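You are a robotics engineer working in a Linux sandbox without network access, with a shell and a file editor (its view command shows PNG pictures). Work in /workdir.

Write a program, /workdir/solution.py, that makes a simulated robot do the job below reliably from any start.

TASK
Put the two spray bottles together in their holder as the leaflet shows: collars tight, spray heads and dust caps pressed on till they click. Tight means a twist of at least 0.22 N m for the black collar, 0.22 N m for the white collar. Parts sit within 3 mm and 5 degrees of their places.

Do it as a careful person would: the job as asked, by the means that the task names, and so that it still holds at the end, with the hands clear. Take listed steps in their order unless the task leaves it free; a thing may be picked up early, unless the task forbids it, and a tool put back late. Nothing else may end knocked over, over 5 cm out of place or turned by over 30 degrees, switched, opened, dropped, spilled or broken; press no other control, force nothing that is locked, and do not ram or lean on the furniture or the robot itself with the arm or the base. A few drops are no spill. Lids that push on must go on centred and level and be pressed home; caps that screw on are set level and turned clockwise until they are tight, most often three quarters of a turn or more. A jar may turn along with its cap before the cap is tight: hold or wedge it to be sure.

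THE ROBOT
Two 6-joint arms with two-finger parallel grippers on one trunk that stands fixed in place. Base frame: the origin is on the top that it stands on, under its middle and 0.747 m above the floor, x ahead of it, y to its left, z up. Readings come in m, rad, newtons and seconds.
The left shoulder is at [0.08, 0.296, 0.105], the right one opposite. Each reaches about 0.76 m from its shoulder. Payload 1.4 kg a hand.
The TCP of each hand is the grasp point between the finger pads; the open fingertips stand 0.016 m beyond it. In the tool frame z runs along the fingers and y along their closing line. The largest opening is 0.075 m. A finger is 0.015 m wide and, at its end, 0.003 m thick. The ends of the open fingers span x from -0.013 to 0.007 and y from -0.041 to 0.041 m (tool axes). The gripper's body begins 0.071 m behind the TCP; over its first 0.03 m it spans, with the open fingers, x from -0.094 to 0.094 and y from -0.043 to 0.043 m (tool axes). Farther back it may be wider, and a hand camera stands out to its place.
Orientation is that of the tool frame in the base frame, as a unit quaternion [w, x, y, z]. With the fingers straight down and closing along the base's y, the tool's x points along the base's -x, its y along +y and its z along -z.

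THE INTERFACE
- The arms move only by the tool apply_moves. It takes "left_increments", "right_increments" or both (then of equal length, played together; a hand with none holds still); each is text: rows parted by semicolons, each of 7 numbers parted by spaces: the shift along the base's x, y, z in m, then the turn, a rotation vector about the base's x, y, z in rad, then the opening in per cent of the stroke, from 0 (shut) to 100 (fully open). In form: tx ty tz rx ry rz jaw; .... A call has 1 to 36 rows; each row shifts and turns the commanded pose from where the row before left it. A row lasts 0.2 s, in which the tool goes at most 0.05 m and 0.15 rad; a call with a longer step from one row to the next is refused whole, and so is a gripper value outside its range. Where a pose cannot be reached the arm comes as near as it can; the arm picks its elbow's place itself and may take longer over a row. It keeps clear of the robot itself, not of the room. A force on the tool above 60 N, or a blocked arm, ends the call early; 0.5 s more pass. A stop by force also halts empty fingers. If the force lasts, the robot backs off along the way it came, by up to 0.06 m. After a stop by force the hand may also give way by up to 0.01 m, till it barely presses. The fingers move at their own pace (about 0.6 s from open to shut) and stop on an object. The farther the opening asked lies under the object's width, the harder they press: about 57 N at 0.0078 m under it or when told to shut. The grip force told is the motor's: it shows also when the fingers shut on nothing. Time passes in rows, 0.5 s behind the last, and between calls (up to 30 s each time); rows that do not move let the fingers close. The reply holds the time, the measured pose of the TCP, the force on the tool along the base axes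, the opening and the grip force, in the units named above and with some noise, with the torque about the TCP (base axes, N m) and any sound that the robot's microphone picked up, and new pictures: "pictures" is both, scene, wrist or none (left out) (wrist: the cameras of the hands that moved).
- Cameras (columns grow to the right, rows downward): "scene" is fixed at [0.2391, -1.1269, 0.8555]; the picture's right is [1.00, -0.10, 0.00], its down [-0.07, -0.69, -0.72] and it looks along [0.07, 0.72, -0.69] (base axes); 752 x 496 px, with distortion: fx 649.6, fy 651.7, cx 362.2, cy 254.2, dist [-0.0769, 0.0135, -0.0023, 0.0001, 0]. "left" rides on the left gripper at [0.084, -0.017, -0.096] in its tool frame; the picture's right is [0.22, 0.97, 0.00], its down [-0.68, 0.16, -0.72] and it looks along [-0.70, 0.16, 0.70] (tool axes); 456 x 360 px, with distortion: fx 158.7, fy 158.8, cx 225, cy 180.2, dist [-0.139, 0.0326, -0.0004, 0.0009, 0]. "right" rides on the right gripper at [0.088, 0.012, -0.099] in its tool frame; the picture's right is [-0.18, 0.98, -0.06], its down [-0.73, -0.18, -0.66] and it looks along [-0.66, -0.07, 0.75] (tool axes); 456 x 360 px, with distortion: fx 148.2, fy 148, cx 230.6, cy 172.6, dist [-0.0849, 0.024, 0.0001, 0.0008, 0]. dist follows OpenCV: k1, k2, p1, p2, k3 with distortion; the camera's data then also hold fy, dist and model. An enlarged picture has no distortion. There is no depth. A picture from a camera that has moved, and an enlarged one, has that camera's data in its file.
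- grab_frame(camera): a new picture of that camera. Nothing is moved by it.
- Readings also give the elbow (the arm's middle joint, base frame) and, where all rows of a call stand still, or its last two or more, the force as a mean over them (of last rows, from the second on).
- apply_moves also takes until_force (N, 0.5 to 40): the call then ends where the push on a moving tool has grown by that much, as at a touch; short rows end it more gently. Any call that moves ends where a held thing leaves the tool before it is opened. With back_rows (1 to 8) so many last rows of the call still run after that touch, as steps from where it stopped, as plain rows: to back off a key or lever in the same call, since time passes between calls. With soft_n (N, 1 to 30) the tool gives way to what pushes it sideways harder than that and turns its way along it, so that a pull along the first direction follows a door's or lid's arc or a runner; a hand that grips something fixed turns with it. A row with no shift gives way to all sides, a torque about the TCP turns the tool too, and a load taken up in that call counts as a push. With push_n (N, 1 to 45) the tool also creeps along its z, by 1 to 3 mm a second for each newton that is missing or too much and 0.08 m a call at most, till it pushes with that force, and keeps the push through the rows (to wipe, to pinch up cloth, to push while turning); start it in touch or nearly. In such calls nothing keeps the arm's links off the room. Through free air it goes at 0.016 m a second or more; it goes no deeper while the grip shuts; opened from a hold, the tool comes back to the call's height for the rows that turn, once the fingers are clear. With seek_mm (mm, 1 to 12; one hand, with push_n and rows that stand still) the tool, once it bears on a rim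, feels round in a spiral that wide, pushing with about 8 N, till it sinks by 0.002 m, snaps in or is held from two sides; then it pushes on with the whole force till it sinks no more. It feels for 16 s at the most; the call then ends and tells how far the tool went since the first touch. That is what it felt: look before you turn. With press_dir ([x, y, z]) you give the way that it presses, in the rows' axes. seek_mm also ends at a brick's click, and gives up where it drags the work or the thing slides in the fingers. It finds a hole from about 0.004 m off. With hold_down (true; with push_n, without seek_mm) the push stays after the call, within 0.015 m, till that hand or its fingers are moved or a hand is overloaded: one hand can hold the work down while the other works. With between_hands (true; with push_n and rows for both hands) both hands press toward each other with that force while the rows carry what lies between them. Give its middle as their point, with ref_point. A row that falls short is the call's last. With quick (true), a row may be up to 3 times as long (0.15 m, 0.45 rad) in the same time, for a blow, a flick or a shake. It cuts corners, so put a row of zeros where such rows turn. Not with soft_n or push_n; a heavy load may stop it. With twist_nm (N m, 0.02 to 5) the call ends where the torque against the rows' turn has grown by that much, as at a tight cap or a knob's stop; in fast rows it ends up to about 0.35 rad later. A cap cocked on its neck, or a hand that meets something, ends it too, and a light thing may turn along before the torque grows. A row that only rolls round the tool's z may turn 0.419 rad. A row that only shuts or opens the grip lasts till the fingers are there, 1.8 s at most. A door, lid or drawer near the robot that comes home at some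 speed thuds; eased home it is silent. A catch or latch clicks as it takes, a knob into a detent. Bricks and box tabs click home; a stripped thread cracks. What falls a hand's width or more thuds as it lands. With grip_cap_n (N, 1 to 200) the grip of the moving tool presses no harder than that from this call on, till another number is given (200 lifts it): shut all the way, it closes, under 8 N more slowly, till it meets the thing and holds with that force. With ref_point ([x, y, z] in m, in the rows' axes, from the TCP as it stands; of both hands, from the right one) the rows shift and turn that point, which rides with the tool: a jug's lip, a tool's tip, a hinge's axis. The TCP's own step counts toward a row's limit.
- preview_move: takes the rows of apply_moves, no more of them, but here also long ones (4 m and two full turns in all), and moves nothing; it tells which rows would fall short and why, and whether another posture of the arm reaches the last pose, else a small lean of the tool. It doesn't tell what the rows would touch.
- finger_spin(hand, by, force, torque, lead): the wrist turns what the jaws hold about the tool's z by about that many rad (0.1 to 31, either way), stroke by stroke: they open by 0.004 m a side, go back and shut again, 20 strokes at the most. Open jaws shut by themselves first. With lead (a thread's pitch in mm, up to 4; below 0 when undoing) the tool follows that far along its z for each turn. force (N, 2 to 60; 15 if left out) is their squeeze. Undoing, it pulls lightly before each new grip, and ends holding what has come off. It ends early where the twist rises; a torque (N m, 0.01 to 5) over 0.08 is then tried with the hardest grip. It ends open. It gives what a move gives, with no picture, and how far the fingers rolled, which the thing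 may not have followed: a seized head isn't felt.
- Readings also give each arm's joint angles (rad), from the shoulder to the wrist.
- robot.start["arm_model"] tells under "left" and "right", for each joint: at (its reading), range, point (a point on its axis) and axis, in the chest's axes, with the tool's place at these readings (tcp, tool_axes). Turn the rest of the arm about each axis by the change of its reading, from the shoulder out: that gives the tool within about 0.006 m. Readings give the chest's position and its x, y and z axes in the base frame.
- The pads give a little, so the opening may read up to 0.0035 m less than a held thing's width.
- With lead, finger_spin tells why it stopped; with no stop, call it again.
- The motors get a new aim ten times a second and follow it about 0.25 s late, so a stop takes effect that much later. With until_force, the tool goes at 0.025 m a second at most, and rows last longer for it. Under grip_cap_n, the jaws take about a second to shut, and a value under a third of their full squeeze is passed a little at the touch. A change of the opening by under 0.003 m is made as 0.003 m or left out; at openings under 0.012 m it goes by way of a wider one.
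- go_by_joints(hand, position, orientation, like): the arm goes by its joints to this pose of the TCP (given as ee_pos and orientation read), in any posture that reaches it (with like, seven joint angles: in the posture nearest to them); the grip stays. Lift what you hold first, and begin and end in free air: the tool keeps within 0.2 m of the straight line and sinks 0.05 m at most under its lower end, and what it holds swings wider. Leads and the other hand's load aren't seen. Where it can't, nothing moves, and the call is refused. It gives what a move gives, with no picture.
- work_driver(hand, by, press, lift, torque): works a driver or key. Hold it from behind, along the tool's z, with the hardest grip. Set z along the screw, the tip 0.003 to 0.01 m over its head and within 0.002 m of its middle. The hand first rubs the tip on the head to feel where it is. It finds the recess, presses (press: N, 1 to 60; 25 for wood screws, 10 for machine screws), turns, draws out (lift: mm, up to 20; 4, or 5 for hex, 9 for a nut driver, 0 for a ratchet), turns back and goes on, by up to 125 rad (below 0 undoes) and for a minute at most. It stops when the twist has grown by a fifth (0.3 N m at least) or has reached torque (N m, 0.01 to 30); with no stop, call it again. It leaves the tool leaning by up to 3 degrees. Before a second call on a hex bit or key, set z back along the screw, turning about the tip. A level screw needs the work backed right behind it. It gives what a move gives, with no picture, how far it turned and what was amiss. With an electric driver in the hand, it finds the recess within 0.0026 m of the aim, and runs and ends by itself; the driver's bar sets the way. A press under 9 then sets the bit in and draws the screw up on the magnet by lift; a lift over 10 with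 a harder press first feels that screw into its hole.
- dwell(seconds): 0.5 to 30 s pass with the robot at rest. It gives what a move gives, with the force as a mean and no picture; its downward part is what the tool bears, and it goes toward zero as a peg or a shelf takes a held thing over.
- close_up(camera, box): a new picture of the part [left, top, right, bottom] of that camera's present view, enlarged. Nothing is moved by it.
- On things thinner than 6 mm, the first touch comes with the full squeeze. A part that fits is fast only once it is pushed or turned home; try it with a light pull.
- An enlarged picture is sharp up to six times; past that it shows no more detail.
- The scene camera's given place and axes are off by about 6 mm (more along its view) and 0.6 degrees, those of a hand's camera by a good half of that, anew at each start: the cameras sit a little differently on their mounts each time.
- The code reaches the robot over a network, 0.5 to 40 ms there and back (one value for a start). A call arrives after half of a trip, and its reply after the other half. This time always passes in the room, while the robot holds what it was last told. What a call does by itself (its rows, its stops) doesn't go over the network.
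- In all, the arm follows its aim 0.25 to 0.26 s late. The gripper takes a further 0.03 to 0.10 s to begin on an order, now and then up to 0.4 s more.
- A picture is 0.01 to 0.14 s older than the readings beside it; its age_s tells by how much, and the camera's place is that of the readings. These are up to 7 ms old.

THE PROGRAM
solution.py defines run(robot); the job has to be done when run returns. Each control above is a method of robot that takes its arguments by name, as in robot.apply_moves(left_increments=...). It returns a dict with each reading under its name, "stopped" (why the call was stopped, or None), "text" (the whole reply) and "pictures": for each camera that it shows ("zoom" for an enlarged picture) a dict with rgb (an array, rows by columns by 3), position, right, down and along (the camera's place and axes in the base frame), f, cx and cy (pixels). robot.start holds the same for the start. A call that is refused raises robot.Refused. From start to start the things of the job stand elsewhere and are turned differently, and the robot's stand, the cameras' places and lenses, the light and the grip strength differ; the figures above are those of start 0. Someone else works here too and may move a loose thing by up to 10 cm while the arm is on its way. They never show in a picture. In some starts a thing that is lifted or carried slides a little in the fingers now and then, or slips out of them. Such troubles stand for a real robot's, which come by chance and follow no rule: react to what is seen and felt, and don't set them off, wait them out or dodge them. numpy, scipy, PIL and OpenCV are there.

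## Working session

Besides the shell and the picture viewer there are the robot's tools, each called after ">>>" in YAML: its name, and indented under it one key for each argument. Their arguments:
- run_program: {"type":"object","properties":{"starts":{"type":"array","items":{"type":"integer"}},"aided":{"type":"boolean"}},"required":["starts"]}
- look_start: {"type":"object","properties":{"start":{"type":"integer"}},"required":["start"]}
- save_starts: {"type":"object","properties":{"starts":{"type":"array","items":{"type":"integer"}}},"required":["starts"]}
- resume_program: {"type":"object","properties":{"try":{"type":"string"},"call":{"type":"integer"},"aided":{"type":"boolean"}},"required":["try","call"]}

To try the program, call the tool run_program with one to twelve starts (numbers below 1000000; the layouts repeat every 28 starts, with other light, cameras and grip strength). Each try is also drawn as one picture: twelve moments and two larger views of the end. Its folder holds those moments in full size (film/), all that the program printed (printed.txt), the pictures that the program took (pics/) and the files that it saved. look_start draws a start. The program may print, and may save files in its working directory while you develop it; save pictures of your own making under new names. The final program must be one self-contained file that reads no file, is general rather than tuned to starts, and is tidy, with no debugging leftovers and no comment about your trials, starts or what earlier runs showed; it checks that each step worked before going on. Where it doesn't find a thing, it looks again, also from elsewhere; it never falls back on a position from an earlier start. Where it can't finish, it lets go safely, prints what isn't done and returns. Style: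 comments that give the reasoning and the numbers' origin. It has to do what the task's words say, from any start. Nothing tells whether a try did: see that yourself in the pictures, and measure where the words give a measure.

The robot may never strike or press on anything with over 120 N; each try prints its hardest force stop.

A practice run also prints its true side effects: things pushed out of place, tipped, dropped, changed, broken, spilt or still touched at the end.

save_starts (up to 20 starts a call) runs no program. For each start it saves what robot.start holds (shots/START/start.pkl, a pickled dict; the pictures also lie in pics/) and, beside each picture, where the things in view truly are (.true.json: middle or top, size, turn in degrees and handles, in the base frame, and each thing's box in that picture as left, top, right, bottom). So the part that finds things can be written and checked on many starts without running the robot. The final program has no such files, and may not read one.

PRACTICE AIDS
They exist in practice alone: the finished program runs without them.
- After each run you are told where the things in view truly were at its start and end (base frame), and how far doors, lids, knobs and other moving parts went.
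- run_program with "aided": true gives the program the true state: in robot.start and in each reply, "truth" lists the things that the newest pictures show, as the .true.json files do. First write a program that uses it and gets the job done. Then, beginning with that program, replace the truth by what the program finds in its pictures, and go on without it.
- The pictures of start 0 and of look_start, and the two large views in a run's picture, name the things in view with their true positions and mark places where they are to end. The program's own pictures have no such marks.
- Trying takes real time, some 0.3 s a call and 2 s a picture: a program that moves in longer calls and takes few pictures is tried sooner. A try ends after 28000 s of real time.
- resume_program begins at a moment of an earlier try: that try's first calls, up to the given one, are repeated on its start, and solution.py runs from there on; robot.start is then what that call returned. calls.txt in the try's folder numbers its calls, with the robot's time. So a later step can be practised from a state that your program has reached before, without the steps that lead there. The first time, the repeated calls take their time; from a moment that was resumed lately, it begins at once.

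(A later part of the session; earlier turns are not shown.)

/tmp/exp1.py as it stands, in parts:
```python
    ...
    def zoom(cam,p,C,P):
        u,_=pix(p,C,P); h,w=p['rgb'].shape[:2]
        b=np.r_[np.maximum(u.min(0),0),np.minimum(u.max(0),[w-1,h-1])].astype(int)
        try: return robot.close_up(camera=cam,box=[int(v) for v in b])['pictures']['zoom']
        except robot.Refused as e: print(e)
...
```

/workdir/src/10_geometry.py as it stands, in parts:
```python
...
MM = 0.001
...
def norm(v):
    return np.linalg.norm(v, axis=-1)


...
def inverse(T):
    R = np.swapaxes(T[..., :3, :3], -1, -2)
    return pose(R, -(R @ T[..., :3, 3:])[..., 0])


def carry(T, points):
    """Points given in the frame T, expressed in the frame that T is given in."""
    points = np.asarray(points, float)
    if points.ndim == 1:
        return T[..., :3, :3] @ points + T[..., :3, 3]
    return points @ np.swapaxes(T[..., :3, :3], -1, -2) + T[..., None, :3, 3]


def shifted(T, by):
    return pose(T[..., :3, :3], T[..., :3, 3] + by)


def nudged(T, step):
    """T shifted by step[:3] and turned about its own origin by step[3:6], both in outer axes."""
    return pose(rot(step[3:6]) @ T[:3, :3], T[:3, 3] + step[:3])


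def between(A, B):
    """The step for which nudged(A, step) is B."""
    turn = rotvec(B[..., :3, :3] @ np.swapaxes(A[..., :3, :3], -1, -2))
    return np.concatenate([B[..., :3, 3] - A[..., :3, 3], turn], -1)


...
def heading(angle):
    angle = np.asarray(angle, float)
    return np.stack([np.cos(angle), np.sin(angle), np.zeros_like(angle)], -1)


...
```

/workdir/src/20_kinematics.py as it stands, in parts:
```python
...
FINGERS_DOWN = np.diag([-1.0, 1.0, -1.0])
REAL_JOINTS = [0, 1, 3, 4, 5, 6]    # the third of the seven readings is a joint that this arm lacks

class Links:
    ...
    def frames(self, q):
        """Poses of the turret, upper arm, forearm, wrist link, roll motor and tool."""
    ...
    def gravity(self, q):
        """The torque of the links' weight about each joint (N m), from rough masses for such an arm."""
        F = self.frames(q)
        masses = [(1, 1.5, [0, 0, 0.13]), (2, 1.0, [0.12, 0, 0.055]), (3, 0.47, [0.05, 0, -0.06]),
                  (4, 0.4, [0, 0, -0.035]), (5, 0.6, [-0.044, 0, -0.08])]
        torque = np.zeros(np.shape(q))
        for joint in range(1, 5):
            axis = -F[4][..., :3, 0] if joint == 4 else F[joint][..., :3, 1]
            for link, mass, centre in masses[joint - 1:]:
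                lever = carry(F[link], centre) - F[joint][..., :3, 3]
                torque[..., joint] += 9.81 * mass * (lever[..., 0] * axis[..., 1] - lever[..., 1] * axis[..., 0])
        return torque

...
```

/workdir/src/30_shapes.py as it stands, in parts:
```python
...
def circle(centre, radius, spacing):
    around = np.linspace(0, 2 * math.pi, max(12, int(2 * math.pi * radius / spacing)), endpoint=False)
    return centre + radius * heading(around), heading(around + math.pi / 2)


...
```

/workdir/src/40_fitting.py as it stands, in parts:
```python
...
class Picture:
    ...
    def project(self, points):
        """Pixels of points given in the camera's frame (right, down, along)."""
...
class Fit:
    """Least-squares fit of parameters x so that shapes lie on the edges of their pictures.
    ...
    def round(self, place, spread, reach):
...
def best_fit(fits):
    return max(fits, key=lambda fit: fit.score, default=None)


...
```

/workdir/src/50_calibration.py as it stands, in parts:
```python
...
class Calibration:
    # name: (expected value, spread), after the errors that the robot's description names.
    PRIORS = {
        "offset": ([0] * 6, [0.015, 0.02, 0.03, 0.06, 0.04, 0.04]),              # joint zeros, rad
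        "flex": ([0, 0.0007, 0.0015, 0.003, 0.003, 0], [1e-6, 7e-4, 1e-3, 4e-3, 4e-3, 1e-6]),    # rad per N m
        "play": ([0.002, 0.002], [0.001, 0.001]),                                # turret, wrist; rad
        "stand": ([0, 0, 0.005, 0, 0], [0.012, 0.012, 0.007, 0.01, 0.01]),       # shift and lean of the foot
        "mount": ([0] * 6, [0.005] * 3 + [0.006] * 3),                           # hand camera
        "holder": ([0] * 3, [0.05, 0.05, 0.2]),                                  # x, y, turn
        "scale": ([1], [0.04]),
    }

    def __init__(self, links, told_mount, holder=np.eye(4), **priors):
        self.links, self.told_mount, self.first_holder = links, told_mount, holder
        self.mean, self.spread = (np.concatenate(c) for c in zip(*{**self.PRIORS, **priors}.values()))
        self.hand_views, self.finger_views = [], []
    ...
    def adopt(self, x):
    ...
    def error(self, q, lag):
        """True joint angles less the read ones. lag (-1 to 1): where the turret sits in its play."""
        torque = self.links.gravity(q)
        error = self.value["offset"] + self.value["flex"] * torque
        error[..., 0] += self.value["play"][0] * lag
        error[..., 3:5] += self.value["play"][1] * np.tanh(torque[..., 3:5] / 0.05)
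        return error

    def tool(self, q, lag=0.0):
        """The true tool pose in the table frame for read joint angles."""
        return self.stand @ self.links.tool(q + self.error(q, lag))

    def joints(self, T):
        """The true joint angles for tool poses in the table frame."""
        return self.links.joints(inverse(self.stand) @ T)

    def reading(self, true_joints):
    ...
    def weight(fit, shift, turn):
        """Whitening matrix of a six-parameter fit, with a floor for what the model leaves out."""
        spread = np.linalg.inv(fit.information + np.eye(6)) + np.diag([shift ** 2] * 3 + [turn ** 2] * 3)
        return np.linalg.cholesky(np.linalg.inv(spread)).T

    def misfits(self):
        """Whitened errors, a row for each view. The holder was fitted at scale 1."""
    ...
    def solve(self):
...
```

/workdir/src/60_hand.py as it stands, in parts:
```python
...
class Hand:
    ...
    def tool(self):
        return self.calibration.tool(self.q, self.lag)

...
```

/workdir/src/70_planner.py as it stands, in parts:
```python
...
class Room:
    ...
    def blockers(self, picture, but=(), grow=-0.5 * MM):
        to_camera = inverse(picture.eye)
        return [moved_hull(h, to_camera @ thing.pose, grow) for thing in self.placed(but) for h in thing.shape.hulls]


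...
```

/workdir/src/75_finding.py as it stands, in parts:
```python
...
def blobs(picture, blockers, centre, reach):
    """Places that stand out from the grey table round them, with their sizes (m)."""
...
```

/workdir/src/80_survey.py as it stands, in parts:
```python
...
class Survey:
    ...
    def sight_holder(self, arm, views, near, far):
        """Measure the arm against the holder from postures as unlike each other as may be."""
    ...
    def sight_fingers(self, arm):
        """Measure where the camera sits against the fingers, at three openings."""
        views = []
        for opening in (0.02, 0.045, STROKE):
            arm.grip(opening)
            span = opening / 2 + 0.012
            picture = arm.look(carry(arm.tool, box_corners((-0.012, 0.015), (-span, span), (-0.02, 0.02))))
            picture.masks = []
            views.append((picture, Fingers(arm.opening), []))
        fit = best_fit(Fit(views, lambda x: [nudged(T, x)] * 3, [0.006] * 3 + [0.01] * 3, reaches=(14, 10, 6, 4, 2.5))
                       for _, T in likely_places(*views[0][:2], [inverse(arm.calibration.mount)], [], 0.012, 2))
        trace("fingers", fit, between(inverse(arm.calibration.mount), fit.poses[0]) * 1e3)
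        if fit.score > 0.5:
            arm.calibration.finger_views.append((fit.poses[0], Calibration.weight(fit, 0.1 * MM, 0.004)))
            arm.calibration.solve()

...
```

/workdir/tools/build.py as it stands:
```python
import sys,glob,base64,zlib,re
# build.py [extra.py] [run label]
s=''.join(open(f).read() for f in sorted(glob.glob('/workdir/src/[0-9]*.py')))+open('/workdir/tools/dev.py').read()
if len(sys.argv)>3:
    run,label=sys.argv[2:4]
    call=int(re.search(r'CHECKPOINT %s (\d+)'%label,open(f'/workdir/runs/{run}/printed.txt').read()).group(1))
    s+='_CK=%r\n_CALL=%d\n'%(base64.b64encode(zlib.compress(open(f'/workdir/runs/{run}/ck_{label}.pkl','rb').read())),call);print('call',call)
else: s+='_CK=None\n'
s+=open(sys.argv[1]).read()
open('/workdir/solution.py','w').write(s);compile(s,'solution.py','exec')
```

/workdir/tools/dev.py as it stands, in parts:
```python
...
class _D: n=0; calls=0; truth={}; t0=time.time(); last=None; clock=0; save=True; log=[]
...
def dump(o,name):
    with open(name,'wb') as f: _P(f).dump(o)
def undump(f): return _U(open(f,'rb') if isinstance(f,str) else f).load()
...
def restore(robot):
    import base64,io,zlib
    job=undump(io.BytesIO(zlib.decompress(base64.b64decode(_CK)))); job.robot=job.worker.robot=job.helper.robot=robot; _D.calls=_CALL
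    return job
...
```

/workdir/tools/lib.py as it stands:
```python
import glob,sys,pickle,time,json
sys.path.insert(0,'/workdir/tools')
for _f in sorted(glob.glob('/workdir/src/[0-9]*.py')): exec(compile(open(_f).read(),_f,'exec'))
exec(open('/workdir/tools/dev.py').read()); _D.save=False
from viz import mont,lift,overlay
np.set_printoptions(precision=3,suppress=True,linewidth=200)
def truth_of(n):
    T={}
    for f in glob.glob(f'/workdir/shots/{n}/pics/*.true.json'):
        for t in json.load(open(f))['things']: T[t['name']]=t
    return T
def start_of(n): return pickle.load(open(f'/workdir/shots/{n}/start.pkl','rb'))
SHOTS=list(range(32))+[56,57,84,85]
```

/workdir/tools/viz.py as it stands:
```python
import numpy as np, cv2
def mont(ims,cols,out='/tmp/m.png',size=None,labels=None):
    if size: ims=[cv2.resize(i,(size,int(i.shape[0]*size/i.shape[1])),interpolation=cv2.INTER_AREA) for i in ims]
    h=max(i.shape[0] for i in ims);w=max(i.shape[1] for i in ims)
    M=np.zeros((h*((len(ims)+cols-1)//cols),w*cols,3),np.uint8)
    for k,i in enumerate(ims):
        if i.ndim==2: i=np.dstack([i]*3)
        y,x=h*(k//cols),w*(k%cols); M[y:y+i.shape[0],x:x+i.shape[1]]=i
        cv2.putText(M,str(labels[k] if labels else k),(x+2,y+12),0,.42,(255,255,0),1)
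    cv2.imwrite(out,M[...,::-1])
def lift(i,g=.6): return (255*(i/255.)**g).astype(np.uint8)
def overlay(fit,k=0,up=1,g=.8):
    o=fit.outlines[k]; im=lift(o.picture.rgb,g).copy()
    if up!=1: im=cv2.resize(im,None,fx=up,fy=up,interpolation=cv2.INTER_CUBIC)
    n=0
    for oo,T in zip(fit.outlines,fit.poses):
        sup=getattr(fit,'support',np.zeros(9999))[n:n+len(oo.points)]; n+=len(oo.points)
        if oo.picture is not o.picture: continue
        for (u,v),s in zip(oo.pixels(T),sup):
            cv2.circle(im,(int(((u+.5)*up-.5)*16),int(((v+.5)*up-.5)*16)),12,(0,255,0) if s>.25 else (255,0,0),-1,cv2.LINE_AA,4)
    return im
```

View /tmp/m.png

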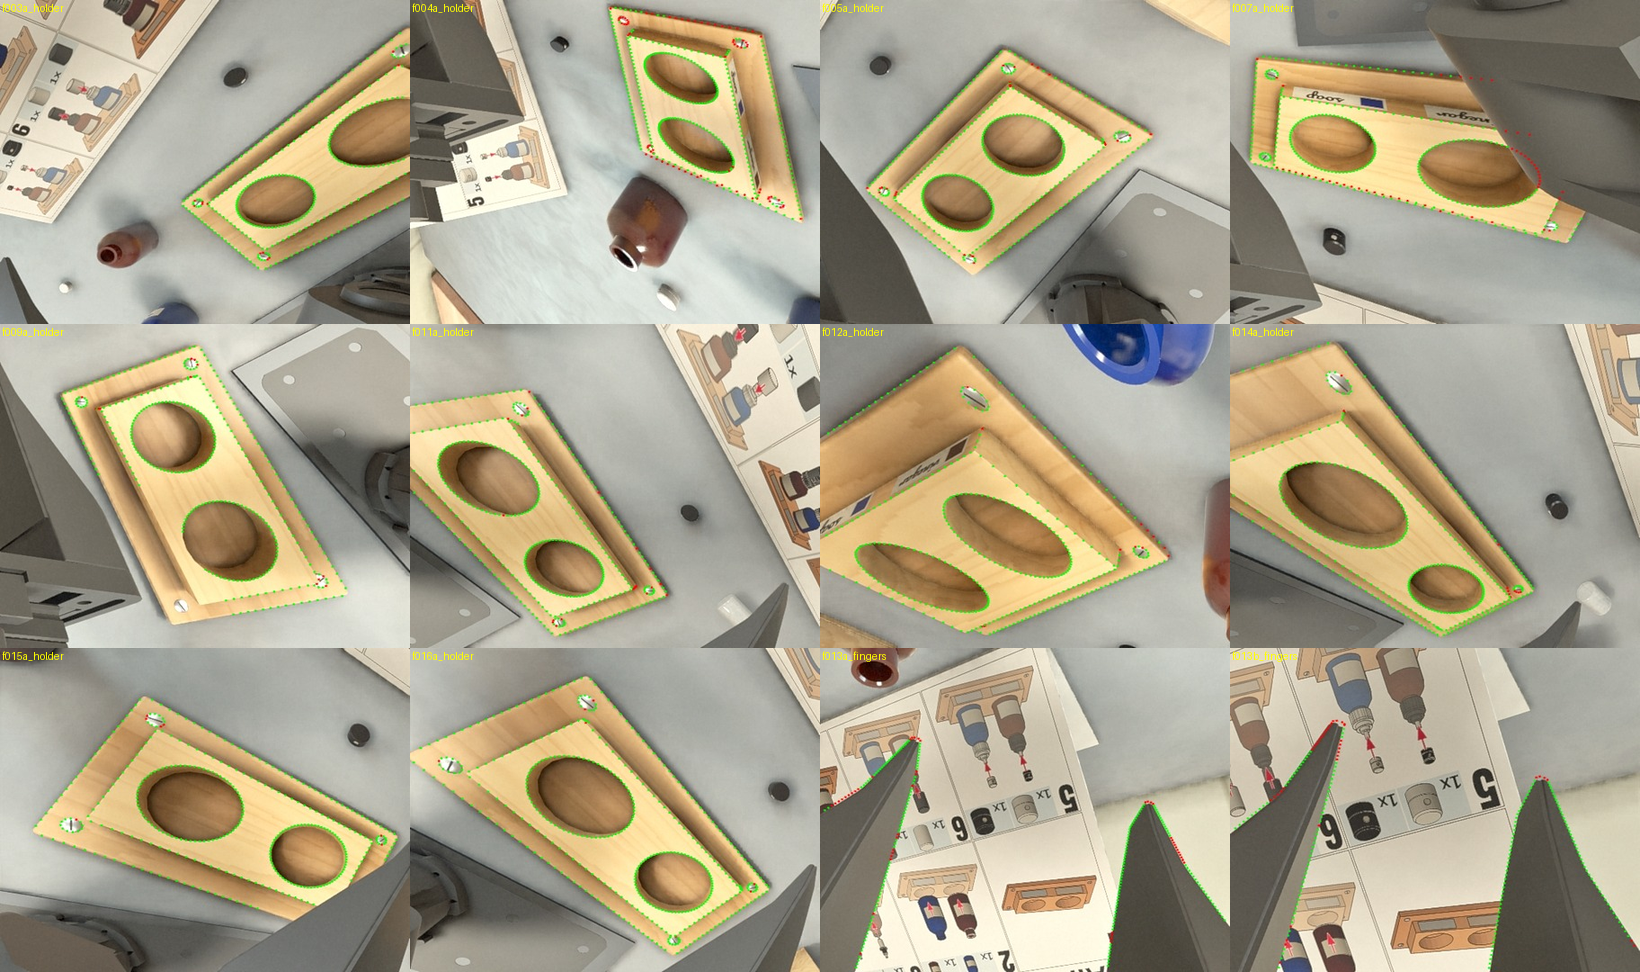

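```bash
cd /workdir && cat > /tmp/c2.py <<'E'
exec(open('/workdir/tools/lib.py').read())
np.set_printoptions(precision=1)
names=[];res={}
for n in (56,57,30,16,126,118,5,119):
    S=undump(f'runs/022_start{n}/ck_cal.pkl');c=S.worker.calibration
    if n==57: c.hand_views.pop(1)
    c.finger_views=c.finger_views[:1]
    q,lag,seen,W=(np.array(v) for v in zip(*c.hand_views))
    def r(x,dq=0,link=None):
        c.adopt(x);qq=q+c.error(q,lag)+dq;F=c.links.frames(qq);T=F[5]
        if link is not None:
            k,st=link;T=F[k]@nudged(np.eye(4),st)@inverse(F[k])@T
        e=inverse(c.stand@T@c.mount)@c.holder;e[:,:3,3]/=c.scale
        return np.r_[(W@between(seen,e)[...,None]).ravel(),c.misfits()[0],x]
    x0=c.x.copy();r0=r(x0);J=np.array([(r(x0+1e-3*e)-r0)*1e3 for e in np.eye(len(x0))]).T
    P=np.eye(len(r0))-J@np.linalg.pinv(J);rr=P@r0
    C={}
    g=c.links.gravity(q)
    for j in range(6):
        e=np.eye(6)[j]
        for nm,f in [('gain',q[:,j]),('sin',np.sin(q[:,j])),('cos',np.cos(q[:,j])),('sin2',np.sin(2*q[:,j])),('cos2',np.cos(2*q[:,j]))]:
            C[f'{nm}{j+1}']=(r(x0,1e-5*f[:,None]*e)-r0)*1e2
        for a in range(6): C[f'link{j+1}_{"xyzabc"[a]}']=(r(x0,0,(j,1e-5*np.eye(6)[a]))-r0)*1e2
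    print(n,'chi2',rr@rr)
    for k,v in C.items():
        v=P@v;res.setdefault(k,[]).append(((v@rr)**2/(v@v+1/100),-(v@rr)/(v@v+1/100)))
for k,v in sorted(res.items(),key=lambda kv:-np.sqrt(np.array(kv[1])[:,0]).sum())[:14]:
    v=np.array(v);print(k,v[:,0],v[:,1])
print(sorted([(round(v[1][0]),k,round(v[1][1],1)) for k,v in res.items()])[::-1][:8])
E
python /tmp/c2.py
```

```text
56 chi2 53.13578907132374
57 chi2 244.7400515985576
30 chi2 53.072084150670584
16 chi2 77.05055270552596
126 chi2 30.156655535671568
118 chi2 50.50604101724681
5 chi2 37.24985190051437
119 chi2 77.4776213127882
link4_y [ 0.1 86.6  1.1  2.2  0.9  4.3  1.4  1.5] [-0.1 -3.1  0.2 -0.4  0.2  0.4  0.2 -0.3]
link1_y [ 0.1 86.6  1.1  2.2  0.9  4.3  1.4  1.5] [-0.1 -3.1  0.2 -0.4  0.2  0.4  0.2 -0.3]
link2_y [ 0.1 86.6  1.1  2.2  0.9  4.3  1.4  1.5] [-0.1 -3.1  0.2 -0.4  0.2  0.4  0.2 -0.3]
link3_y [ 0.1 86.6  1.1  2.2  0.9  4.3  1.4  1.5] [-0.1 -3.1  0.2 -0.4  0.2  0.4  0.2 -0.3]
link4_a [ 0.1 75.   1.   1.8  0.8  3.9  1.3  1.5] [ -0.7 -35.7   2.8  -4.6   2.4   4.5   2.6  -3.5]
link4_c [ 0.7 87.1  0.1  2.3  0.9  7.1  0.1  0.4] [ 0.4  9.4 -0.2  1.  -0.5 -1.2 -0.1 -0.3]
link1_a [ 0.1 62.3  0.4  0.9  0.5  5.   4.   1.6] [-0.3 10.7 -0.7  1.2  0.6 -2.2 -2.5  1.3]
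cos23 [ 5.6 34.1  0.   2.2  0.1  0.2  4.7  7.5] [ 1.8  9.9 -0.3  1.7  0.2  0.5  3.3 -3.9]
link6_a [ 5.1  6.1 11.9  6.3  0.5  8.   0.1  0. ] [ 7.4 -8.1 11.3  8.2  2.3 -9.3  1.2  0. ]
cos1 [ 0.  58.2  0.7  0.   0.2  2.5  2.2  4.9] [ -0.  -12.7  -1.2   0.3  -0.6   2.4   2.1   3.4]
sin3 [ 4.5 24.4  0.   2.1  0.1  0.2  3.6  5.9] [ -5.  -25.9   0.9  -5.5  -0.8  -1.4  -9.3  11.2]
link3_a [ 0.4 45.7  2.1  2.7  0.8  0.3  0.1  0.8] [ -0.7 -22.1   1.8  -3.2   0.7   0.5   0.2   0.9]
link2_a [ 0.  64.3  0.   0.6  0.9  0.4  4.3  0.1] [-0.1 14.2  0.1  0.9  0.6 -0.5 -1.9 -0.3]
cos21 [ 0.2 38.7  0.   0.1  0.2  3.   1.7  3.8] [-0.2 -6.   0.   0.1 -0.2  1.1  0.7  1.3]
[(87, 'link4_y', np.float64(-3.1)), (87, 'link4_c', np.float64(9.4)), (87, 'link3_y', np.float64(-3.1)), (87, 'link2_y', np.float64(-3.1)), (87, 'link1_y', np.float64(-3.1)), (75, 'link4_a', np.float64(-35.7)), (64, 'link2_a', np.float64(14.2)), (62, 'link1_a', np.float64(10.7))]
```

```bash
cd /workdir && cat > /tmp/c3.py <<'E'
exec(open('/workdir/tools/lib.py').read())
np.set_printoptions(precision=1)
for n in (57,119,16):
    S=undump(f'runs/022_start{n}/ck_cal.pkl');c=S.worker.calibration;print(n,c.links.foot*1e3)
    for (p,_),(q,lag,seen,w) in zip(S.holder_pictures,c.hand_views):
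        print('  ',between(c.links.tool(q)@c.told_mount,p.told)*1e3)
E
python /tmp/c3.py; sed -n 28,40p runs/022_start57/calls.txt | cut -c1-200; ls runs/022_start57/pics | head -30 | tr '\n' ' '; cat runs/022_start57/pics/0{10,11}*.json | head -c 1500
```

```text
57 [ 60. 300.   0.]
   [ 0.4  0.1  0.1  0.  -0.  -0. ]
   [-0.2  0.2  0.3 -0.  -0.   0. ]
   [ 0.2  0.   0.2 -0.  -0.   0. ]
   [-0.3  0.1  0.3  0.  -0.   0. ]
   [ 0.  -0.3  0.2 -0.   0.   0. ]
   [-0.1  0.1 -0.   0.  -0.   0. ]
   [-0.2 -0.1 -0.4 -0.   0.  -0. ]
   [-0.1  0.1 -0.2  0.   0.   0. ]
   [-0.   0.1  0.1 -0.  -0.  -0. ]
   [ 0.2  0.2  0.   0.  -0.   0. ]
119 [ 60. 300.   0.]
   [-0.5  0.2  0.4 -0.  -0.  -0. ]
   [-0.3 -0.1 -0.   0.  -0.   0. ]
   [-0.2 -0.7 -0.  -0.   0.  -0. ]
   [ 0.3 -0.4  0.3 -0.  -0.   0. ]
   [-0.1 -0.   0.7  0.  -0.   0. ]
   [ 0.4 -0.   0.3 -0.  -0.  -0. ]
   [-0.1  0.5 -0.2 -0.  -0.   0. ]
   [ 0.1 -0.3  0.4  0.   0.  -0. ]
   [-0.   0.  -0.3 -0.  -0.  -0. ]
   [-0.4 -0.1 -0.4 -0.  -0.   0. ]
16 [  60. -300.    0.]
   [ 0.   0.   0.2 -0.   0.   0. ]
   [-0.1 -0.3  0.3 -0.  -0.   0. ]
   [ 0.  -0.2  0.5  0.   0.   0. ]
   [-0.  -0.6  0.3  0.  -0.   0. ]
   [-0.2 -0.1 -0.1 -0.   0.   0. ]
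   [ 0.1  0.3  0.  -0.   0.  -0. ]
   [-0.2 -0.5 -0.   0.  -0.  -0. ]
   [-0.4  0.1 -0.  -0.   0.  -0. ]
   [-0.2  0.2 -0.   0.   0.   0. ]
   [-0.2  0.2  0.2 -0.   0.   0. ]
28 38.1 s apply_moves
29 38.1 s close_up
30 41.6 s apply_moves
31 41.6 s close_up
32 47.4 s apply_moves
33 47.4 s close_up
34 50.1 s apply_moves
35 50.2 s close_up
36 54.0 s apply_moves
37 54.0 s close_up
38 55.8 s apply_moves
39 55.8 s close_up
40 57.0 s apply_moves
000_left.json 000_left.png 000_right.json 000_right.png 000_scene.json 000_scene.png 004_scene.json 004_scene.png 005_zoom.json 005_zoom.png 006_zoom.json 006_zoom.png 009_zoom.json 009_zoom.png 011_zoom.json 011_zoom.png 014_zoom.json 014_zoom.png 016_left.json 016_left.png 018_left.json 018_left.png 021_zoom.json 021_zoom.png 023_zoom.json 023_zoom.png 025_zoom.json 025_zoom.png 028_zoom.json 028_zoom.png {"position": [-0.0076, -0.0457, 0.4496], "right": [-0.3744, 0.2678, -0.8878], "down": [0.1749, 0.9606, 0.216], "along": [0.9107, -0.0745, -0.4065], "f": 367.9, "cx": -140.2, "cy": -125.6, "age_s": 0.047}cat: 'runs/022_start57/pics/010*.json': No such file or directory
```

```bash
cd /workdir && cat > /tmp/c3.py <<'E'
exec(open('/workdir/tools/lib.py').read())
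np.set_printoptions(precision=1)
for n in (57,119,16):
    S=undump(f'runs/022_start{n}/ck_cal.pkl');c=S.worker.calibration
    print(n,np.array([(inverse(c.links.tool(q))@p.told-c.told_mount)[:3,3]*1e3 for (p,_),(q,lag,seen,w) in zip(S.holder_pictures,c.hand_views)]).T)
    print([json.load(open(f)).get('age_s') for f in sorted(glob.glob(f'runs/022_start{n}/pics/*zoom.json'))][:25])
E
python /tmp/c3.py; head -c 1200 runs/022_start57/calls.txt | tail -c 300; ls runs/022_start57/film
```

```text
57 [[-0.1  0.  -0.   0.3  0.2  0.   0.2 -0.   0.1  0.3]
 [-0.3 -0.2 -0.3 -0.3 -0.3 -0.1 -0.4 -0.2 -0.1 -0. ]
 [ 0.2 -0.4  0.1 -0.2  0.1 -0.   0.3  0.1 -0.1  0.1]]
[0.036, 0.048, 0.028, 0.047, 0.027, 0.03, 0.049, 0.024, 0.051, 0.032, 0.05, 0.025, 0.033, 0.044, 0.049, 0.045, 0.042, 0.027, 0.046, 0.051, 0.023, 0.05, 0.05, 0.047, 0.02]
119 [[ 0.5  0.3  0.6  0.5  0.3  0.2  0.5  0.2  0.1  0.6]
 [-0.1  0.1  0.2  0.4  0.5  0.4  0.1  0.4  0.1  0.1]
 [-0.4 -0.2  0.2 -0.1 -0.4 -0.1 -0.  -0.2  0.3 -0.1]]
[0.038, 0.026, 0.03, 0.028, 0.027, 0.054, 0.049, 0.037, 0.046, 0.041, 0.035, 0.024, 0.033, 0.048, 0.025, 0.052, 0.047, 0.033, 0.041, 0.05, 0.048, 0.022, 0.038, 0.055, 0.048]
16 [[ 0.  -0.1  0.1  0.4  0.2 -0.2  0.3  0.3  0.3  0.3]
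 [ 0.2  0.4  0.4  0.4  0.1 -0.1  0.4  0.1  0.1  0.1]
 [-0.1 -0.  -0.4 -0.2 -0.1 -0.   0.2  0.  -0.  -0.3]]
[0.032, 0.044, 0.04, 0.04, 0.042, 0.025, 0.025, 0.029, 0.051, 0.032, 0.047, 0.036, 0.03, 0.044, 0.026, 0.038, 0.032, 0.023, 0.035, 0.022, 0.046, 0.027, 0.042, 0.05, 0.029]
9 s close_up
46 65.5 s apply_moves
47 65.5 s close_up
48 68.0 s apply_moves
49 68.0 s close_up
50 76.6 s apply_moves
51 78.0 s apply_moves
52 78.0 s grab_frame
53 78.3 s close_up
54 78.3 s close_up
55 78.4 s close_up
56 78.4 s close_up
57 78.5 s close_up
58 78.5 s close_up
59 78.5 s close_up
60 78.600_0s.png
01_7s.png
02_12s.png
03_25s.png
04_34s.png
05_47s.png
06_54s.png
07_68s.png
08_77s.png
09_93s.png
10_103s.png
11_110s.png
```

```bash
cd /workdir && cat > /tmp/c4.py <<'E'
exec(open('/workdir/tools/lib.py').read())
np.set_printoptions(precision=1)
S=undump(f'runs/022_start57/ck_cal.pkl');c=S.worker.calibration
c.hand_views.pop(1);c.finger_views=c.finger_views[:1]
q,lag,seen,W=(np.array(v) for v in zip(*c.hand_views))
print(c.links.gravity(q).T)
def r(x,dq=0):
    c.adopt(x);qq=q+c.error(q,lag)+dq;T=c.links.tool(qq)
    e=inverse(c.stand@T@c.mount)@c.holder;e[:,:3,3]/=c.scale
    return np.r_[(W@between(seen,e)[...,None]).ravel(),c.misfits()[0],x]
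x0=c.x.copy();r0=r(x0);J=np.array([(r(x0+1e-3*e)-r0)*1e3 for e in np.eye(len(x0))]).T
for it in range(4):
    P=np.eye(len(r0))-J@np.linalg.pinv(J);rr=P@r0;out=[]
    for i in range(len(q)):
        for j in range(6):
            d=np.zeros(q.shape);d[i,j]=1e-5;v0=(r(x0,d)-r0)*1e2;v=P@v0;out.append(((v@rr)**2/(v@v),i,j+1,-(v@rr)/(v@v),v0))
    out.sort(key=lambda o:-o[0]);print(rr@rr,[np.array(o[:4]) for o in out[:4]]);J=np.c_[J,out[0][4]]
E
python /tmp/c4.py
```

```text
[[ 0.   0.   0.   0.   0.   0.   0.   0.   0. ]
 [-0.6  2.4  0.6  5.8  4.7  1.8  0.6  0.5  1.2]
 [ 4.1  4.4  5.2  5.   5.2  5.3  5.6  5.1  5.5]
 [ 1.4  1.4  0.6  0.1  0.6  0.7  1.   0.4  0.8]
 [-0.1  0.1 -0.3 -0.5  0.4 -0.2 -0.1  0.5  0.3]
 [ 0.   0.   0.   0.   0.   0.   0.   0.   0. ]]
244.7400515985576 [array([107.5,   5. ,   5. , -14.7]), array([72.1,  5. ,  6. , 12.3]), array([68.1,  0. ,  4. , -7.2]), array([ 59.9,   0. ,   3. , -11.1])]
137.2473775626996 [array([15.6,  2. ,  4. ,  4.4]), array([15.1,  7. ,  1. ,  7.7]), array([14.8,  0. ,  4. , -3.8]), array([14.1,  3. ,  1. , -6.8])]
121.64405356677989 [array([18.2,  7. ,  1. ,  8.5]), array([15.8,  7. ,  4. ,  4.6]), array([12.9,  1. ,  4. ,  3.2]), array([12.2,  1. ,  3. ,  5. ])]
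103.43183248289455 [array([11.4,  1. ,  4. ,  3. ]), array([11.2,  0. ,  4. , -3.3]), array([10.8,  1. ,  3. ,  4.7]), array([10.3,  3. ,  1. , -5.9])]
```

```bash
cd /workdir && cat > /tmp/c5.py <<'E'
exec(open('/workdir/tools/lib.py').read())
np.set_printoptions(precision=2)
for n in (57,119,56,118):
  S=undump(f'runs/022_start{n}/ck_cal.pkl');c=S.worker.calibration
  if n==57:c.hand_views.pop(1)
  c.finger_views=c.finger_views[:1]
  q,lag,seen,W=(np.array(v) for v in zip(*c.hand_views))
  def r(x,dq=0):
    c.adopt(x);qq=q+c.error(q,lag)+dq;T=c.links.tool(qq)
    e=inverse(c.stand@T@c.mount)@c.holder;e[:,:3,3]/=c.scale
    return np.r_[(W@between(seen,e)[...,None]).ravel(),c.misfits()[0],x]
  N=len(c.x);x0=c.x.copy()
  for j in (4,):
    f=lambda z:np.r_[r(z[:N],z[N:,None]*np.eye(6)[j]*.01),z[N:]]
    s=least_squares(f,np.r_[x0,np.zeros(len(q))]);f(s.x);g=c.links.gravity(q+c.error(q,lag))[:,j];o=np.argsort(g)
    print(n,j+1,'chi',2*s.cost);print('  g',g[o]);print('  e',((c.error(q,lag)[:,j]+s.x[N:]*.01)*1e3)[o]);print('  q5',q[o,4]);print('  q6',q[o,5]);print('  dq',np.diff(q[:,j],prepend=0)[o])
E
python /tmp/c5.py
```

```text
57 5 chi 115.10568752269461
  g [-0.51 -0.35 -0.25 -0.16 -0.14  0.01  0.28  0.3   0.49]
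  e [103.69  99.85  89.39 104.06  99.51 105.9  106.41 108.59 104.91]
  q5 [2.39 2.06 1.89 1.76 1.79 1.44 0.98 0.95 0.58]
  q6 [-0.82 -0.5   1.46  1.81 -1.28 -1.94  1.37  1.29  1.09]
  dq [ 0.33  0.62  0.94 -0.13  1.79 -0.36  0.4  -1.43 -1.18]
119 5 chi 57.365007676613736
  g [-0.28 -0.26 -0.17 -0.13  0.08  0.2   0.23  0.3   0.33  0.43]
  e [14.42 16.89 14.75 14.61 20.77 16.42 21.55 20.65 23.37 24.45]
  q5 [2.06 1.98 2.07 1.78 1.39 0.97 1.18 0.8  1.01 0.69]
  q6 [ 1.5  -1.69 -1.81 -0.44  1.71 -1.82  1.55  1.4   1.51 -1.37]
  dq [ 0.88 -0.09  1.1   0.77  1.39 -0.42  0.38 -1.18 -1.05 -1.09]
56 5 chi 40.61691338510257
  g [-0.49 -0.49 -0.41 -0.32 -0.1  -0.04  0.1   0.24  0.26  0.4 ]
  e [ 9.51 11.39  9.73 13.88 16.76 16.81 19.3  23.86 21.48 22.55]
  q5 [2.44 2.45 2.41 2.42 1.93 1.62 1.32 1.11 1.11 0.83]
  q6 [ 1.9   1.79 -1.85 -1.79  1.81 -0.84 -1.64  1.67  1.56 -1.11]
  dq [ 1.33  0.01  1.09  0.01 -0.49 -0.83  1.32 -0.82 -0.01 -0.79]
118 5 chi 35.309923110774136
  g [-0.5  -0.43 -0.34 -0.22 -0.19  0.03  0.23  0.32  0.33  0.34]
  e [14.72 16.76 18.06 15.78 20.41 20.56 23.4  25.62 26.73 25.42]
  q5 [2.45 2.32 2.12 2.23 2.03 1.45 0.95 1.   0.99 0.63]
  q6 [-0.79  0.62 -0.8  -1.81  1.99 -1.92  1.7   1.65  1.63 -1.56]
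  dq [ 0.13  1.32 -0.33  0.77  2.03  0.82 -1.27  0.01  0.04 -1.39]
```

```bash
cd /workdir && cat > /tmp/c6.py <<'E'
exec(open('/workdir/tools/lib.py').read())
np.set_printoptions(precision=1)
for n in (57,119,16,56):
  S=undump(f'runs/022_start{n}/ck_cal.pkl');c=S.worker.calibration;V=list(c.hand_views);HP=S.holder_pictures
  c.finger_views=c.finger_views[:1]
  for eps in(-.008,-.004,0,.004,.008):
    c.hand_views=[];sc=[]
    for (p,_),(q,lag,seen,w) in zip(HP,V):
        f0=p.focal.copy();p.focal=f0*(1+eps)
        T=inverse(c.tool(q,lag)@c.mount)@c.holder;T[:3,3]/=c.scale
        f=best_fit(Fit([(p,S.usual_shapes['holder'],[])],lambda x:[nudged(T,x)],[.03]*3+[.1]*3,reaches=(7,4,2.5,2.5)) for T in(T,seen));p.focal=f0;sc.append(f.score)
        c.hand_views.append((q,lag,f.poses[0],Calibration.weight(f,.2*MM,.001)))
    c.solve();print(n,eps,'%.3f'%np.mean(sc),norm(c.misfits()),'%.4f'%c.scale)
E
python /tmp/c6.py
```

```text
57 -0.008 0.793 [3.6 3.7 8.5 4.3 6.6 5.2 4.8 7.8 5.2 4.7 2.1] 1.0256
57 -0.004 0.796 [ 3.2  4.   8.   3.4  4.6  5.7  3.7 10.4  4.9  5.   1.7] 1.0238
57 0 0.796 [ 3.1  4.2  7.5  2.8  4.1  5.7  2.7 12.4  4.9  5.6  1.5] 1.0219
57 0.004 0.795 [ 3.2  4.6  7.4  2.7  4.9  5.3  2.  13.9  5.   6.2  1.5] 1.0199
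57 0.008 0.801 [ 3.6  4.5  5.6  3.1  5.3  4.8  1.8 16.1  5.1  6.3  1.6] 1.0185
119 -0.008 0.755 [6.2 2.4 7.3 1.7 2.  5.2 1.5 2.5 2.5 3.2 4.2] 1.0287
119 -0.004 0.757 [2.8 2.  5.1 1.4 1.5 5.  1.  1.8 2.7 2.6 3.9] 1.0277
119 0 0.767 [0.9 1.6 2.7 1.  1.2 5.  0.6 1.6 2.7 2.3 3.9] 1.0264
119 0.004 0.767 [2.1 1.3 2.1 0.9 1.6 5.3 1.1 2.  2.6 2.8 3.9] 1.0244
119 0.008 0.766 [6.2 1.5 2.4 0.8 1.8 5.5 1.7 2.6 2.8 3.4 4.1] 1.0236
16 -0.008 0.806 [4.5 3.4 2.3 3.  2.6 4.6 2.9 2.9 4.2 3.4 3.2] 0.9723
16 -0.004 0.810 [4.  2.8 2.3 2.4 2.2 3.2 2.2 2.2 3.  2.7 3.4] 0.9717
16 0 0.810 [3.7 2.6 2.2 1.8 1.7 2.  1.7 1.8 2.  2.  3.8] 0.9709
16 0.004 0.808 [3.6 2.7 2.3 1.7 1.2 1.1 1.5 1.9 1.6 1.5 4.3] 0.9701
16 0.008 0.805 [3.7 3.5 2.3 2.1 0.7 0.7 1.7 2.5 1.9 1.6 4.9] 0.9693
56 -0.008 0.818 [6.3 4.1 2.2 2.1 2.3 0.8 2.9 4.2 2.2 1.3 3.8] 1.0044
56 -0.004 0.821 [4.  2.7 1.5 1.6 2.  0.8 2.  3.5 1.7 1.3 3.6] 1.0038
56 0 0.823 [3.2 1.5 1.1 1.2 1.8 0.7 1.3 2.8 1.3 1.7 3.5] 1.0027
56 0.004 0.822 [3.1 1.3 1.4 1.4 1.6 0.7 1.2 2.3 1.3 2.3 3.4] 1.0015
56 0.008 0.819 [3.7 2.6 2.  2.  1.7 1.  1.6 2.4 1.7 2.9 3.4] 1.0004
```

```bash
cd /workdir && cat > exp/s3.py <<'E'


@guarded
def run(robot):
    S=restore(robot);a=S.worker;_D.save=False
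    S.sight_holder(a,45,.15,.38)
    S.holder_pictures=[]
    dump((S,_D.log),'d.pkl')
E
python tools/build.py exp/s3.py 022_start57 cal
```

```text
call 49
```

>>> resume_program:
  try: "022_start57"
  call: 49

```text
start 57: the program ran to its end; ended at 171 s after 76 calls; force stops 0; side effects: none; picture: runs/023_start57/film.png
truly, at the start (base frame, m): amber glass bottle middle [0.241, 0.37, 0.044], turned 172.0 degrees; black spray pump middle [0.147, 0.06, 0.059], turned -93.0 degrees; blue glass bottle middle [0.147, 0.423, 0.044], turned 106.0 degrees; white spray pump middle [0.131, 0.004, 0.059], turned -110.0 degrees; black collar middle [0.291, -0.036, 0.008], turned -143.0 degrees; black spray head middle [0.273, 0.2, 0.005], turned -92.0 degrees; white collar middle [0.035, 0.159, 0.008], turned -87.0 degrees; white spray head middle [0.269, 0.487, 0.005], turned 41.0 degrees; clear dust cap middle [0.247, 0.098, 0.01], turned 96.0 degrees; leaflet middle [0.426, 0.21, 0.127], turned -94.0 degrees; pump rack middle [0.139, 0.032, 0.043], turned -106.0 degrees
truly, at the end (base frame, m): amber glass bottle middle [0.241, 0.37, 0.044], turned 172.0 degrees; blue glass bottle middle [0.147, 0.423, 0.044], turned 106.0 degrees; white spray pump middle [0.131, 0.004, 0.059], turned -110.0 degrees; black collar middle [0.291, -0.036, 0.008], turned -143.0 degrees; black spray head middle [0.273, 0.2, 0.005], turned -92.0 degrees; white collar middle [0.035, 0.159, 0.008], turned -87.0 degrees; white spray head middle [0.269, 0.487, 0.005], turned 41.0 degrees; clear dust cap middle [0.247, 0.098, 0.01], turned 96.0 degrees; leaflet middle [0.426, 0.21, 0.127], turned -94.0 degrees; pump rack middle [0.139, 0.032, 0.043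], turned -106.0 degrees
```

```bash
cd /workdir && cat > /tmp/c2.py <<'E'
exec(open('/workdir/tools/lib.py').read())
np.set_printoptions(precision=1)
S,log=undump(f'runs/023_start57/d.pkl');c=S.worker.calibration
print({k:(v*1e3).round(1).tolist() for k,v in c.value.items()});print(norm(c.misfits()))
c.hand_views.pop(1)
c.finger_views=c.finger_views[:1]
q,lag,seen,W=(np.array(v) for v in zip(*c.hand_views))
def r(x,dq=0,link=None):
    c.adopt(x);qq=q+c.error(q,lag)+dq;F=c.links.frames(qq);T=F[5]
    if link is not None:
        k,st=link;T=F[k]@nudged(np.eye(4),st)@inverse(F[k])@T
    e=inverse(c.stand@T@c.mount)@c.holder;e[:,:3,3]/=c.scale
    return np.r_[(W@between(seen,e)[...,None]).ravel(),c.misfits()[0],x]
x0=c.x.copy();r0=r(x0);J=np.array([(r(x0+1e-3*e)-r0)*1e3 for e in np.eye(len(x0))]).T
C={};g=c.links.gravity(q)
for j in range(6):
    e=np.eye(6)[j]
    for nm,f in [('gain',q[:,j]),('sin',np.sin(q[:,j])),('cos',np.cos(q[:,j])),('sin2_',np.sin(2*q[:,j])),('cos2_',np.cos(2*q[:,j])),('dir',np.sign(np.diff(q[:,j],prepend=0)))]+[(f'sg{t}_',np.sign(g[:,j]-t)) for t in(-.2,-.1,0,.1,.2,.5,1,2)]+[(f'one{i}_',np.eye(len(q))[i]) for i in range(len(q))]:
        C[f'{nm}{j+1}']=(r(x0,1e-5*f[:,None]*e)-r0)*1e2
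    for a in range(6): C[f'link{j+1}_{"xyzabc"[a]}']=(r(x0,0,(j,1e-5*np.eye(6)[a]))-r0)*1e2
for it in range(8):
    P=np.eye(len(r0))-J@np.linalg.pinv(J);rr=P@r0;out=[]
    for k,v0 in C.items():
        v=P@v0;out.append(((v@rr)**2/(v@v+1e-4),k,-(v@rr)/(v@v+1e-4)))
    out.sort(reverse=True);print('%.0f'%(rr@rr),['%.0f %s %.1f'%o for o in out[:6]]);J=np.c_[J,C[out[0][1]]]
E
python /tmp/c2.py
```

```text
{'offset': [0.6, 0.2, -23.4, -11.1, 99.6, 34.4], 'flex': [0.0, 0.9, 3.1, 3.8, 7.5, -0.0], 'play': [2.1, 1.5], 'stand': [-0.6, 2.9, -1.7, 9.6, -17.1], 'mount': [-0.8, 0.7, 1.4, -1.3, 5.2, -4.1], 'holder': [10.3, -57.4, -43.5], 'scale': [1021.1]}
[ 3.   2.6  3.1 12.7  8.8  3.6  4.3  3.9  2.3  8.1  4.7  8.9  2.   1.   2.9  4.5  2.1  3.1  2.4  5.4  2.7  1.5  2.2  3.6  2.9  2.5  3.7  1.1  3.   2.4  2.1  1.8  2.1  2.4  5.   2.   3.7  1.5  3.
  2.1  2.2  2.6  2.3  2.9  4.5  3.4  3.9  1.7]
648 ['164 link4_a -23.3', '161 link2_y -1.7', '161 link1_y -1.7', '161 link3_y -1.7', '161 link4_y -1.7', '111 one0_4 -6.5']
484 ['92 one0_4 -5.9', '90 one0_3 -9.6', '84 one0_2 -30.8', '84 sg0_2 15.3', '84 sg-0.2_2 15.3', '84 sg-0.1_2 15.3']
392 ['59 one7_1 11.1', '51 sg0.2_4 1.6', '50 one7_4 4.4', '42 one7_2 14.9', '39 one40_4 -3.7', '37 one7_3 4.9']
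333 ['45 sg0.2_4 1.5', '34 one40_4 -3.4', '32 one40_3 -4.6', '19 one5_4 -2.6', '19 one5_6 4.3', '18 one5_5 -3.6']
288 ['21 one5_6 4.6', '20 one5_5 -3.8', '19 cos1 -3.6', '18 cos2_1 -1.7', '18 one3_4 3.2', '17 one3_3 3.7']
266 ['18 gain6 -0.8', '18 one3_4 3.2', '18 one3_3 3.8', '18 one3_6 -4.8', '16 sin6 -1.3', '15 cos2_1 -1.5']
248 ['19 one3_4 3.3', '19 one3_3 3.9', '18 one3_6 -4.8', '12 cos2_1 -1.4', '12 sin2_1 1.4', '12 one19_4 -2.1']
230 ['12 cos2_1 -1.4', '12 cos1 -2.9', '10 sin2_1 1.3', '10 one15_6 -3.2', '10 one19_4 -1.9', '9 one19_2 -8.0']
```

```bash
cd /workdir && python - <<'E'
import re
s=open('src/50_calibration.py').read()
s=s.replace('''"offset": ([0] * 6, [0.015, 0.02, 0.03, 0.06, 0.04, 0.04]),              # joint zeros, rad
        "flex": ([0, 0.0007, 0.0015, 0.003, 0.003, 0], [1e-6, 7e-4, 1e-3, 4e-3, 4e-3, 1e-6]),    # rad per N m
        "play": ([0.002, 0.002], [0.001, 0.001]),                                # turret, wrist; rad
        "stand": ([0, 0, 0.005, 0, 0], [0.012, 0.012, 0.007, 0.01, 0.01]),       # shift and lean of the foot
''','''"offset": ([0] * 6, [0.015, 0.015, 0.02, 0.06, 0.06, 0.06]),             # joint zeros, rad
        "flex": ([0, 0.0007, 0.0013, 0.004, 0.007, 0], [1e-6, 4e-4, 8e-4, 2e-3, 3e-3, 1e-6]),    # rad per N m
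        "play": ([0.002, 0.0018], [0.0007, 0.0007]),                             # turret, wrist; rad
        "skew": ([0], [0.001]),                                                  # the arm beside its turret's axis
        "stand": ([0, 0, 0.002, 0, -0.015], [0.012, 0.012, 0.007, 0.01, 0.01]),  # shift and lean of the foot
''')
s=s.replace('''        return self.stand @ self.links.tool(q + self.error(q, lag))
''','''        return self.stand @ shifted(self.links.tool(q + self.error(q, lag)), self.skew(q))

    def skew(self, q):
        return self.value["skew"] * heading(q[..., 0] + math.pi / 2)
''')
s=s.replace('''        return self.links.joints(inverse(self.stand) @ T)
''','''        T = inverse(self.stand) @ T
        return self.links.joints(shifted(T, -self.skew(self.links.joints(T))))
''')
open('src/50_calibration.py','w').write(s)
s=open('src/20_kinematics.py').read()
s=s.replace("masses = [(1, 1.5, [0, 0, 0.13]), (2, 1.0, [0.12, 0, 0.055]), (3, 0.47, [0.05, 0, -0.06]),\n                  (4, 0.4, [0, 0, -0.035]), (5, 0.6, [-0.044, 0, -0.08])]\n","masses = MASSES\n")
s=s.replace("REAL_JOINTS =","MASSES = [(1, 1.5, [0, 0, 0.13]), (2, 1.0, [0.12, 0, 0.055]), (3, 0.47, [0.05, 0, -0.06]),    # link, kg, centre\n          (4, 0.4, [0, 0, -0.035]), (5, 0.6, [-0.044, 0, -0.08])]\nREAL_JOINTS =").replace("        masses = MASSES\n","").replace("in masses[","in MASSES[")
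open('src/20_kinematics.py','w').write(s)
E
cat > /tmp/c7.py <<'E'
exec(open('/workdir/tools/lib.py').read())
np.set_printoptions(precision=1)
CS=[]
for f in ['023_start57/d.pkl']+[f'022_start{n}/ck_cal.pkl' for n in (56,30,16,126,118,5,119)]:
    S=undump('runs/'+f);S=S[0] if isinstance(S,tuple) else S;o=S.worker.calibration
    c=Calibration(o.links,o.told_mount,o.first_holder);c.hand_views=[v for v in o.hand_views if o.links.gravity(v[0])[1]>0];c.finger_views=o.finger_views[:1];c.solve();CS.append(c)
def cost():
    out=[]
    for c in CS:
        c.solve();m=c.misfits().ravel();out.append((8*(np.sqrt(1+m*m/4)-1)).sum()+c.x@c.x)
    return np.array(out)
for x3 in (.05,.02,0,-.02):
  for x5 in (-.06,-.044,-.03):
    MASSES[2][2][0]=x3;MASSES[4][2][0]=x5;o=cost();print(x3,x5,o,'%.0f'%o.sum())
print([c.value['skew']*1e3 for c in CS])
E
python /tmp/c7.py
```

```text
0.05 -0.06 [363.8  45.3  46.4  62.9  28.8  40.6  30.3  60.4] 679
0.05 -0.044 [346.1  42.9  42.3  56.7  22.4  37.3  31.   57.5] 636
0.05 -0.03 [338.4  43.3  42.2  52.7  17.7  34.9  32.5  57.2] 619
0.02 -0.06 [337.4  45.4  46.4  63.1  29.7  41.   29.5  60.2] 653
0.02 -0.044 [310.8  42.9  42.2  47.8  23.1  37.6  30.1  57.1] 592
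0.02 -0.03 [309.4  43.3  42.   42.3  17.9  35.1  31.1  56.6] 578
0 -0.06 [326.9  45.4  46.4  53.5  30.6  41.2  29.1  60.1] 633
0 -0.044 [307.   43.   42.1  41.9  23.8  37.8  28.4  56.9] 581
0 -0.03 [313.7  43.4  43.   42.   18.2  35.8  26.2  56.3] 579
-0.02 -0.06 [332.3  45.5  46.5  53.8  31.3  41.5  26.7  60.2] 638
-0.02 -0.044 [327.   43.   43.6  48.6  24.4  39.6  24.2  56.9] 607
-0.02 -0.03 [347.   43.5  45.4  46.9  18.6  40.1  28.2  56.3] 626
[array([-1.5]), array([0.]), array([0.1]), array([0.1]), array([-0.1]), array([0.4]), array([0.1]), array([-0.3])]
```

```bash
cd /workdir && sed -i 's/(3, 0.47, \[0.05, 0, -0.06\])/(3, 0.47, [0.005, 0, -0.06])/; s/(5, 0.6, \[-0.044, 0, -0.08\])/(5, 0.6, [-0.033, 0, -0.08])/' src/20_kinematics.py && sed -i 's/if fit.score > 0.5:\r\?$/if fit.score > 0.4:/; s/Calibration.weight(fit, 0.1 \* MM, 0.004)/Calibration.weight(fit, 0.15 * MM, 0.01)/' src/80_survey.py && cat >> tools/lib.py <<'E'
def load_survey(path):
    d=undump(path);S=d[0] if isinstance(d,tuple) else d
    for a in S.room.arms:
        o=a.calibration
        if 'skew' not in o.value: o.value['skew']=np.zeros(1)
    return d
E
cat > /tmp/v1.py <<'E'
exec(open('/workdir/tools/lib.py').read())
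ims=[]
for n in (56,57,30,16):
    S,data,T=load_survey(f'runs/022_start{n}/d.pkl')
    for p,B,W in data[:4]:
        im=p.rgb.copy()
        for s,z in blobs(p,S.room.blockers(p,(),.004),S.holder.middle,.65):
            u,v=p.project(carry(inverse(p.eye),s));cv2.circle(im,(int(u),int(v)),7,(255,0,0),1)
        ims.append(im)
mont(ims,4)
E
python /tmp/v1.py
```

```text
(no output)
```

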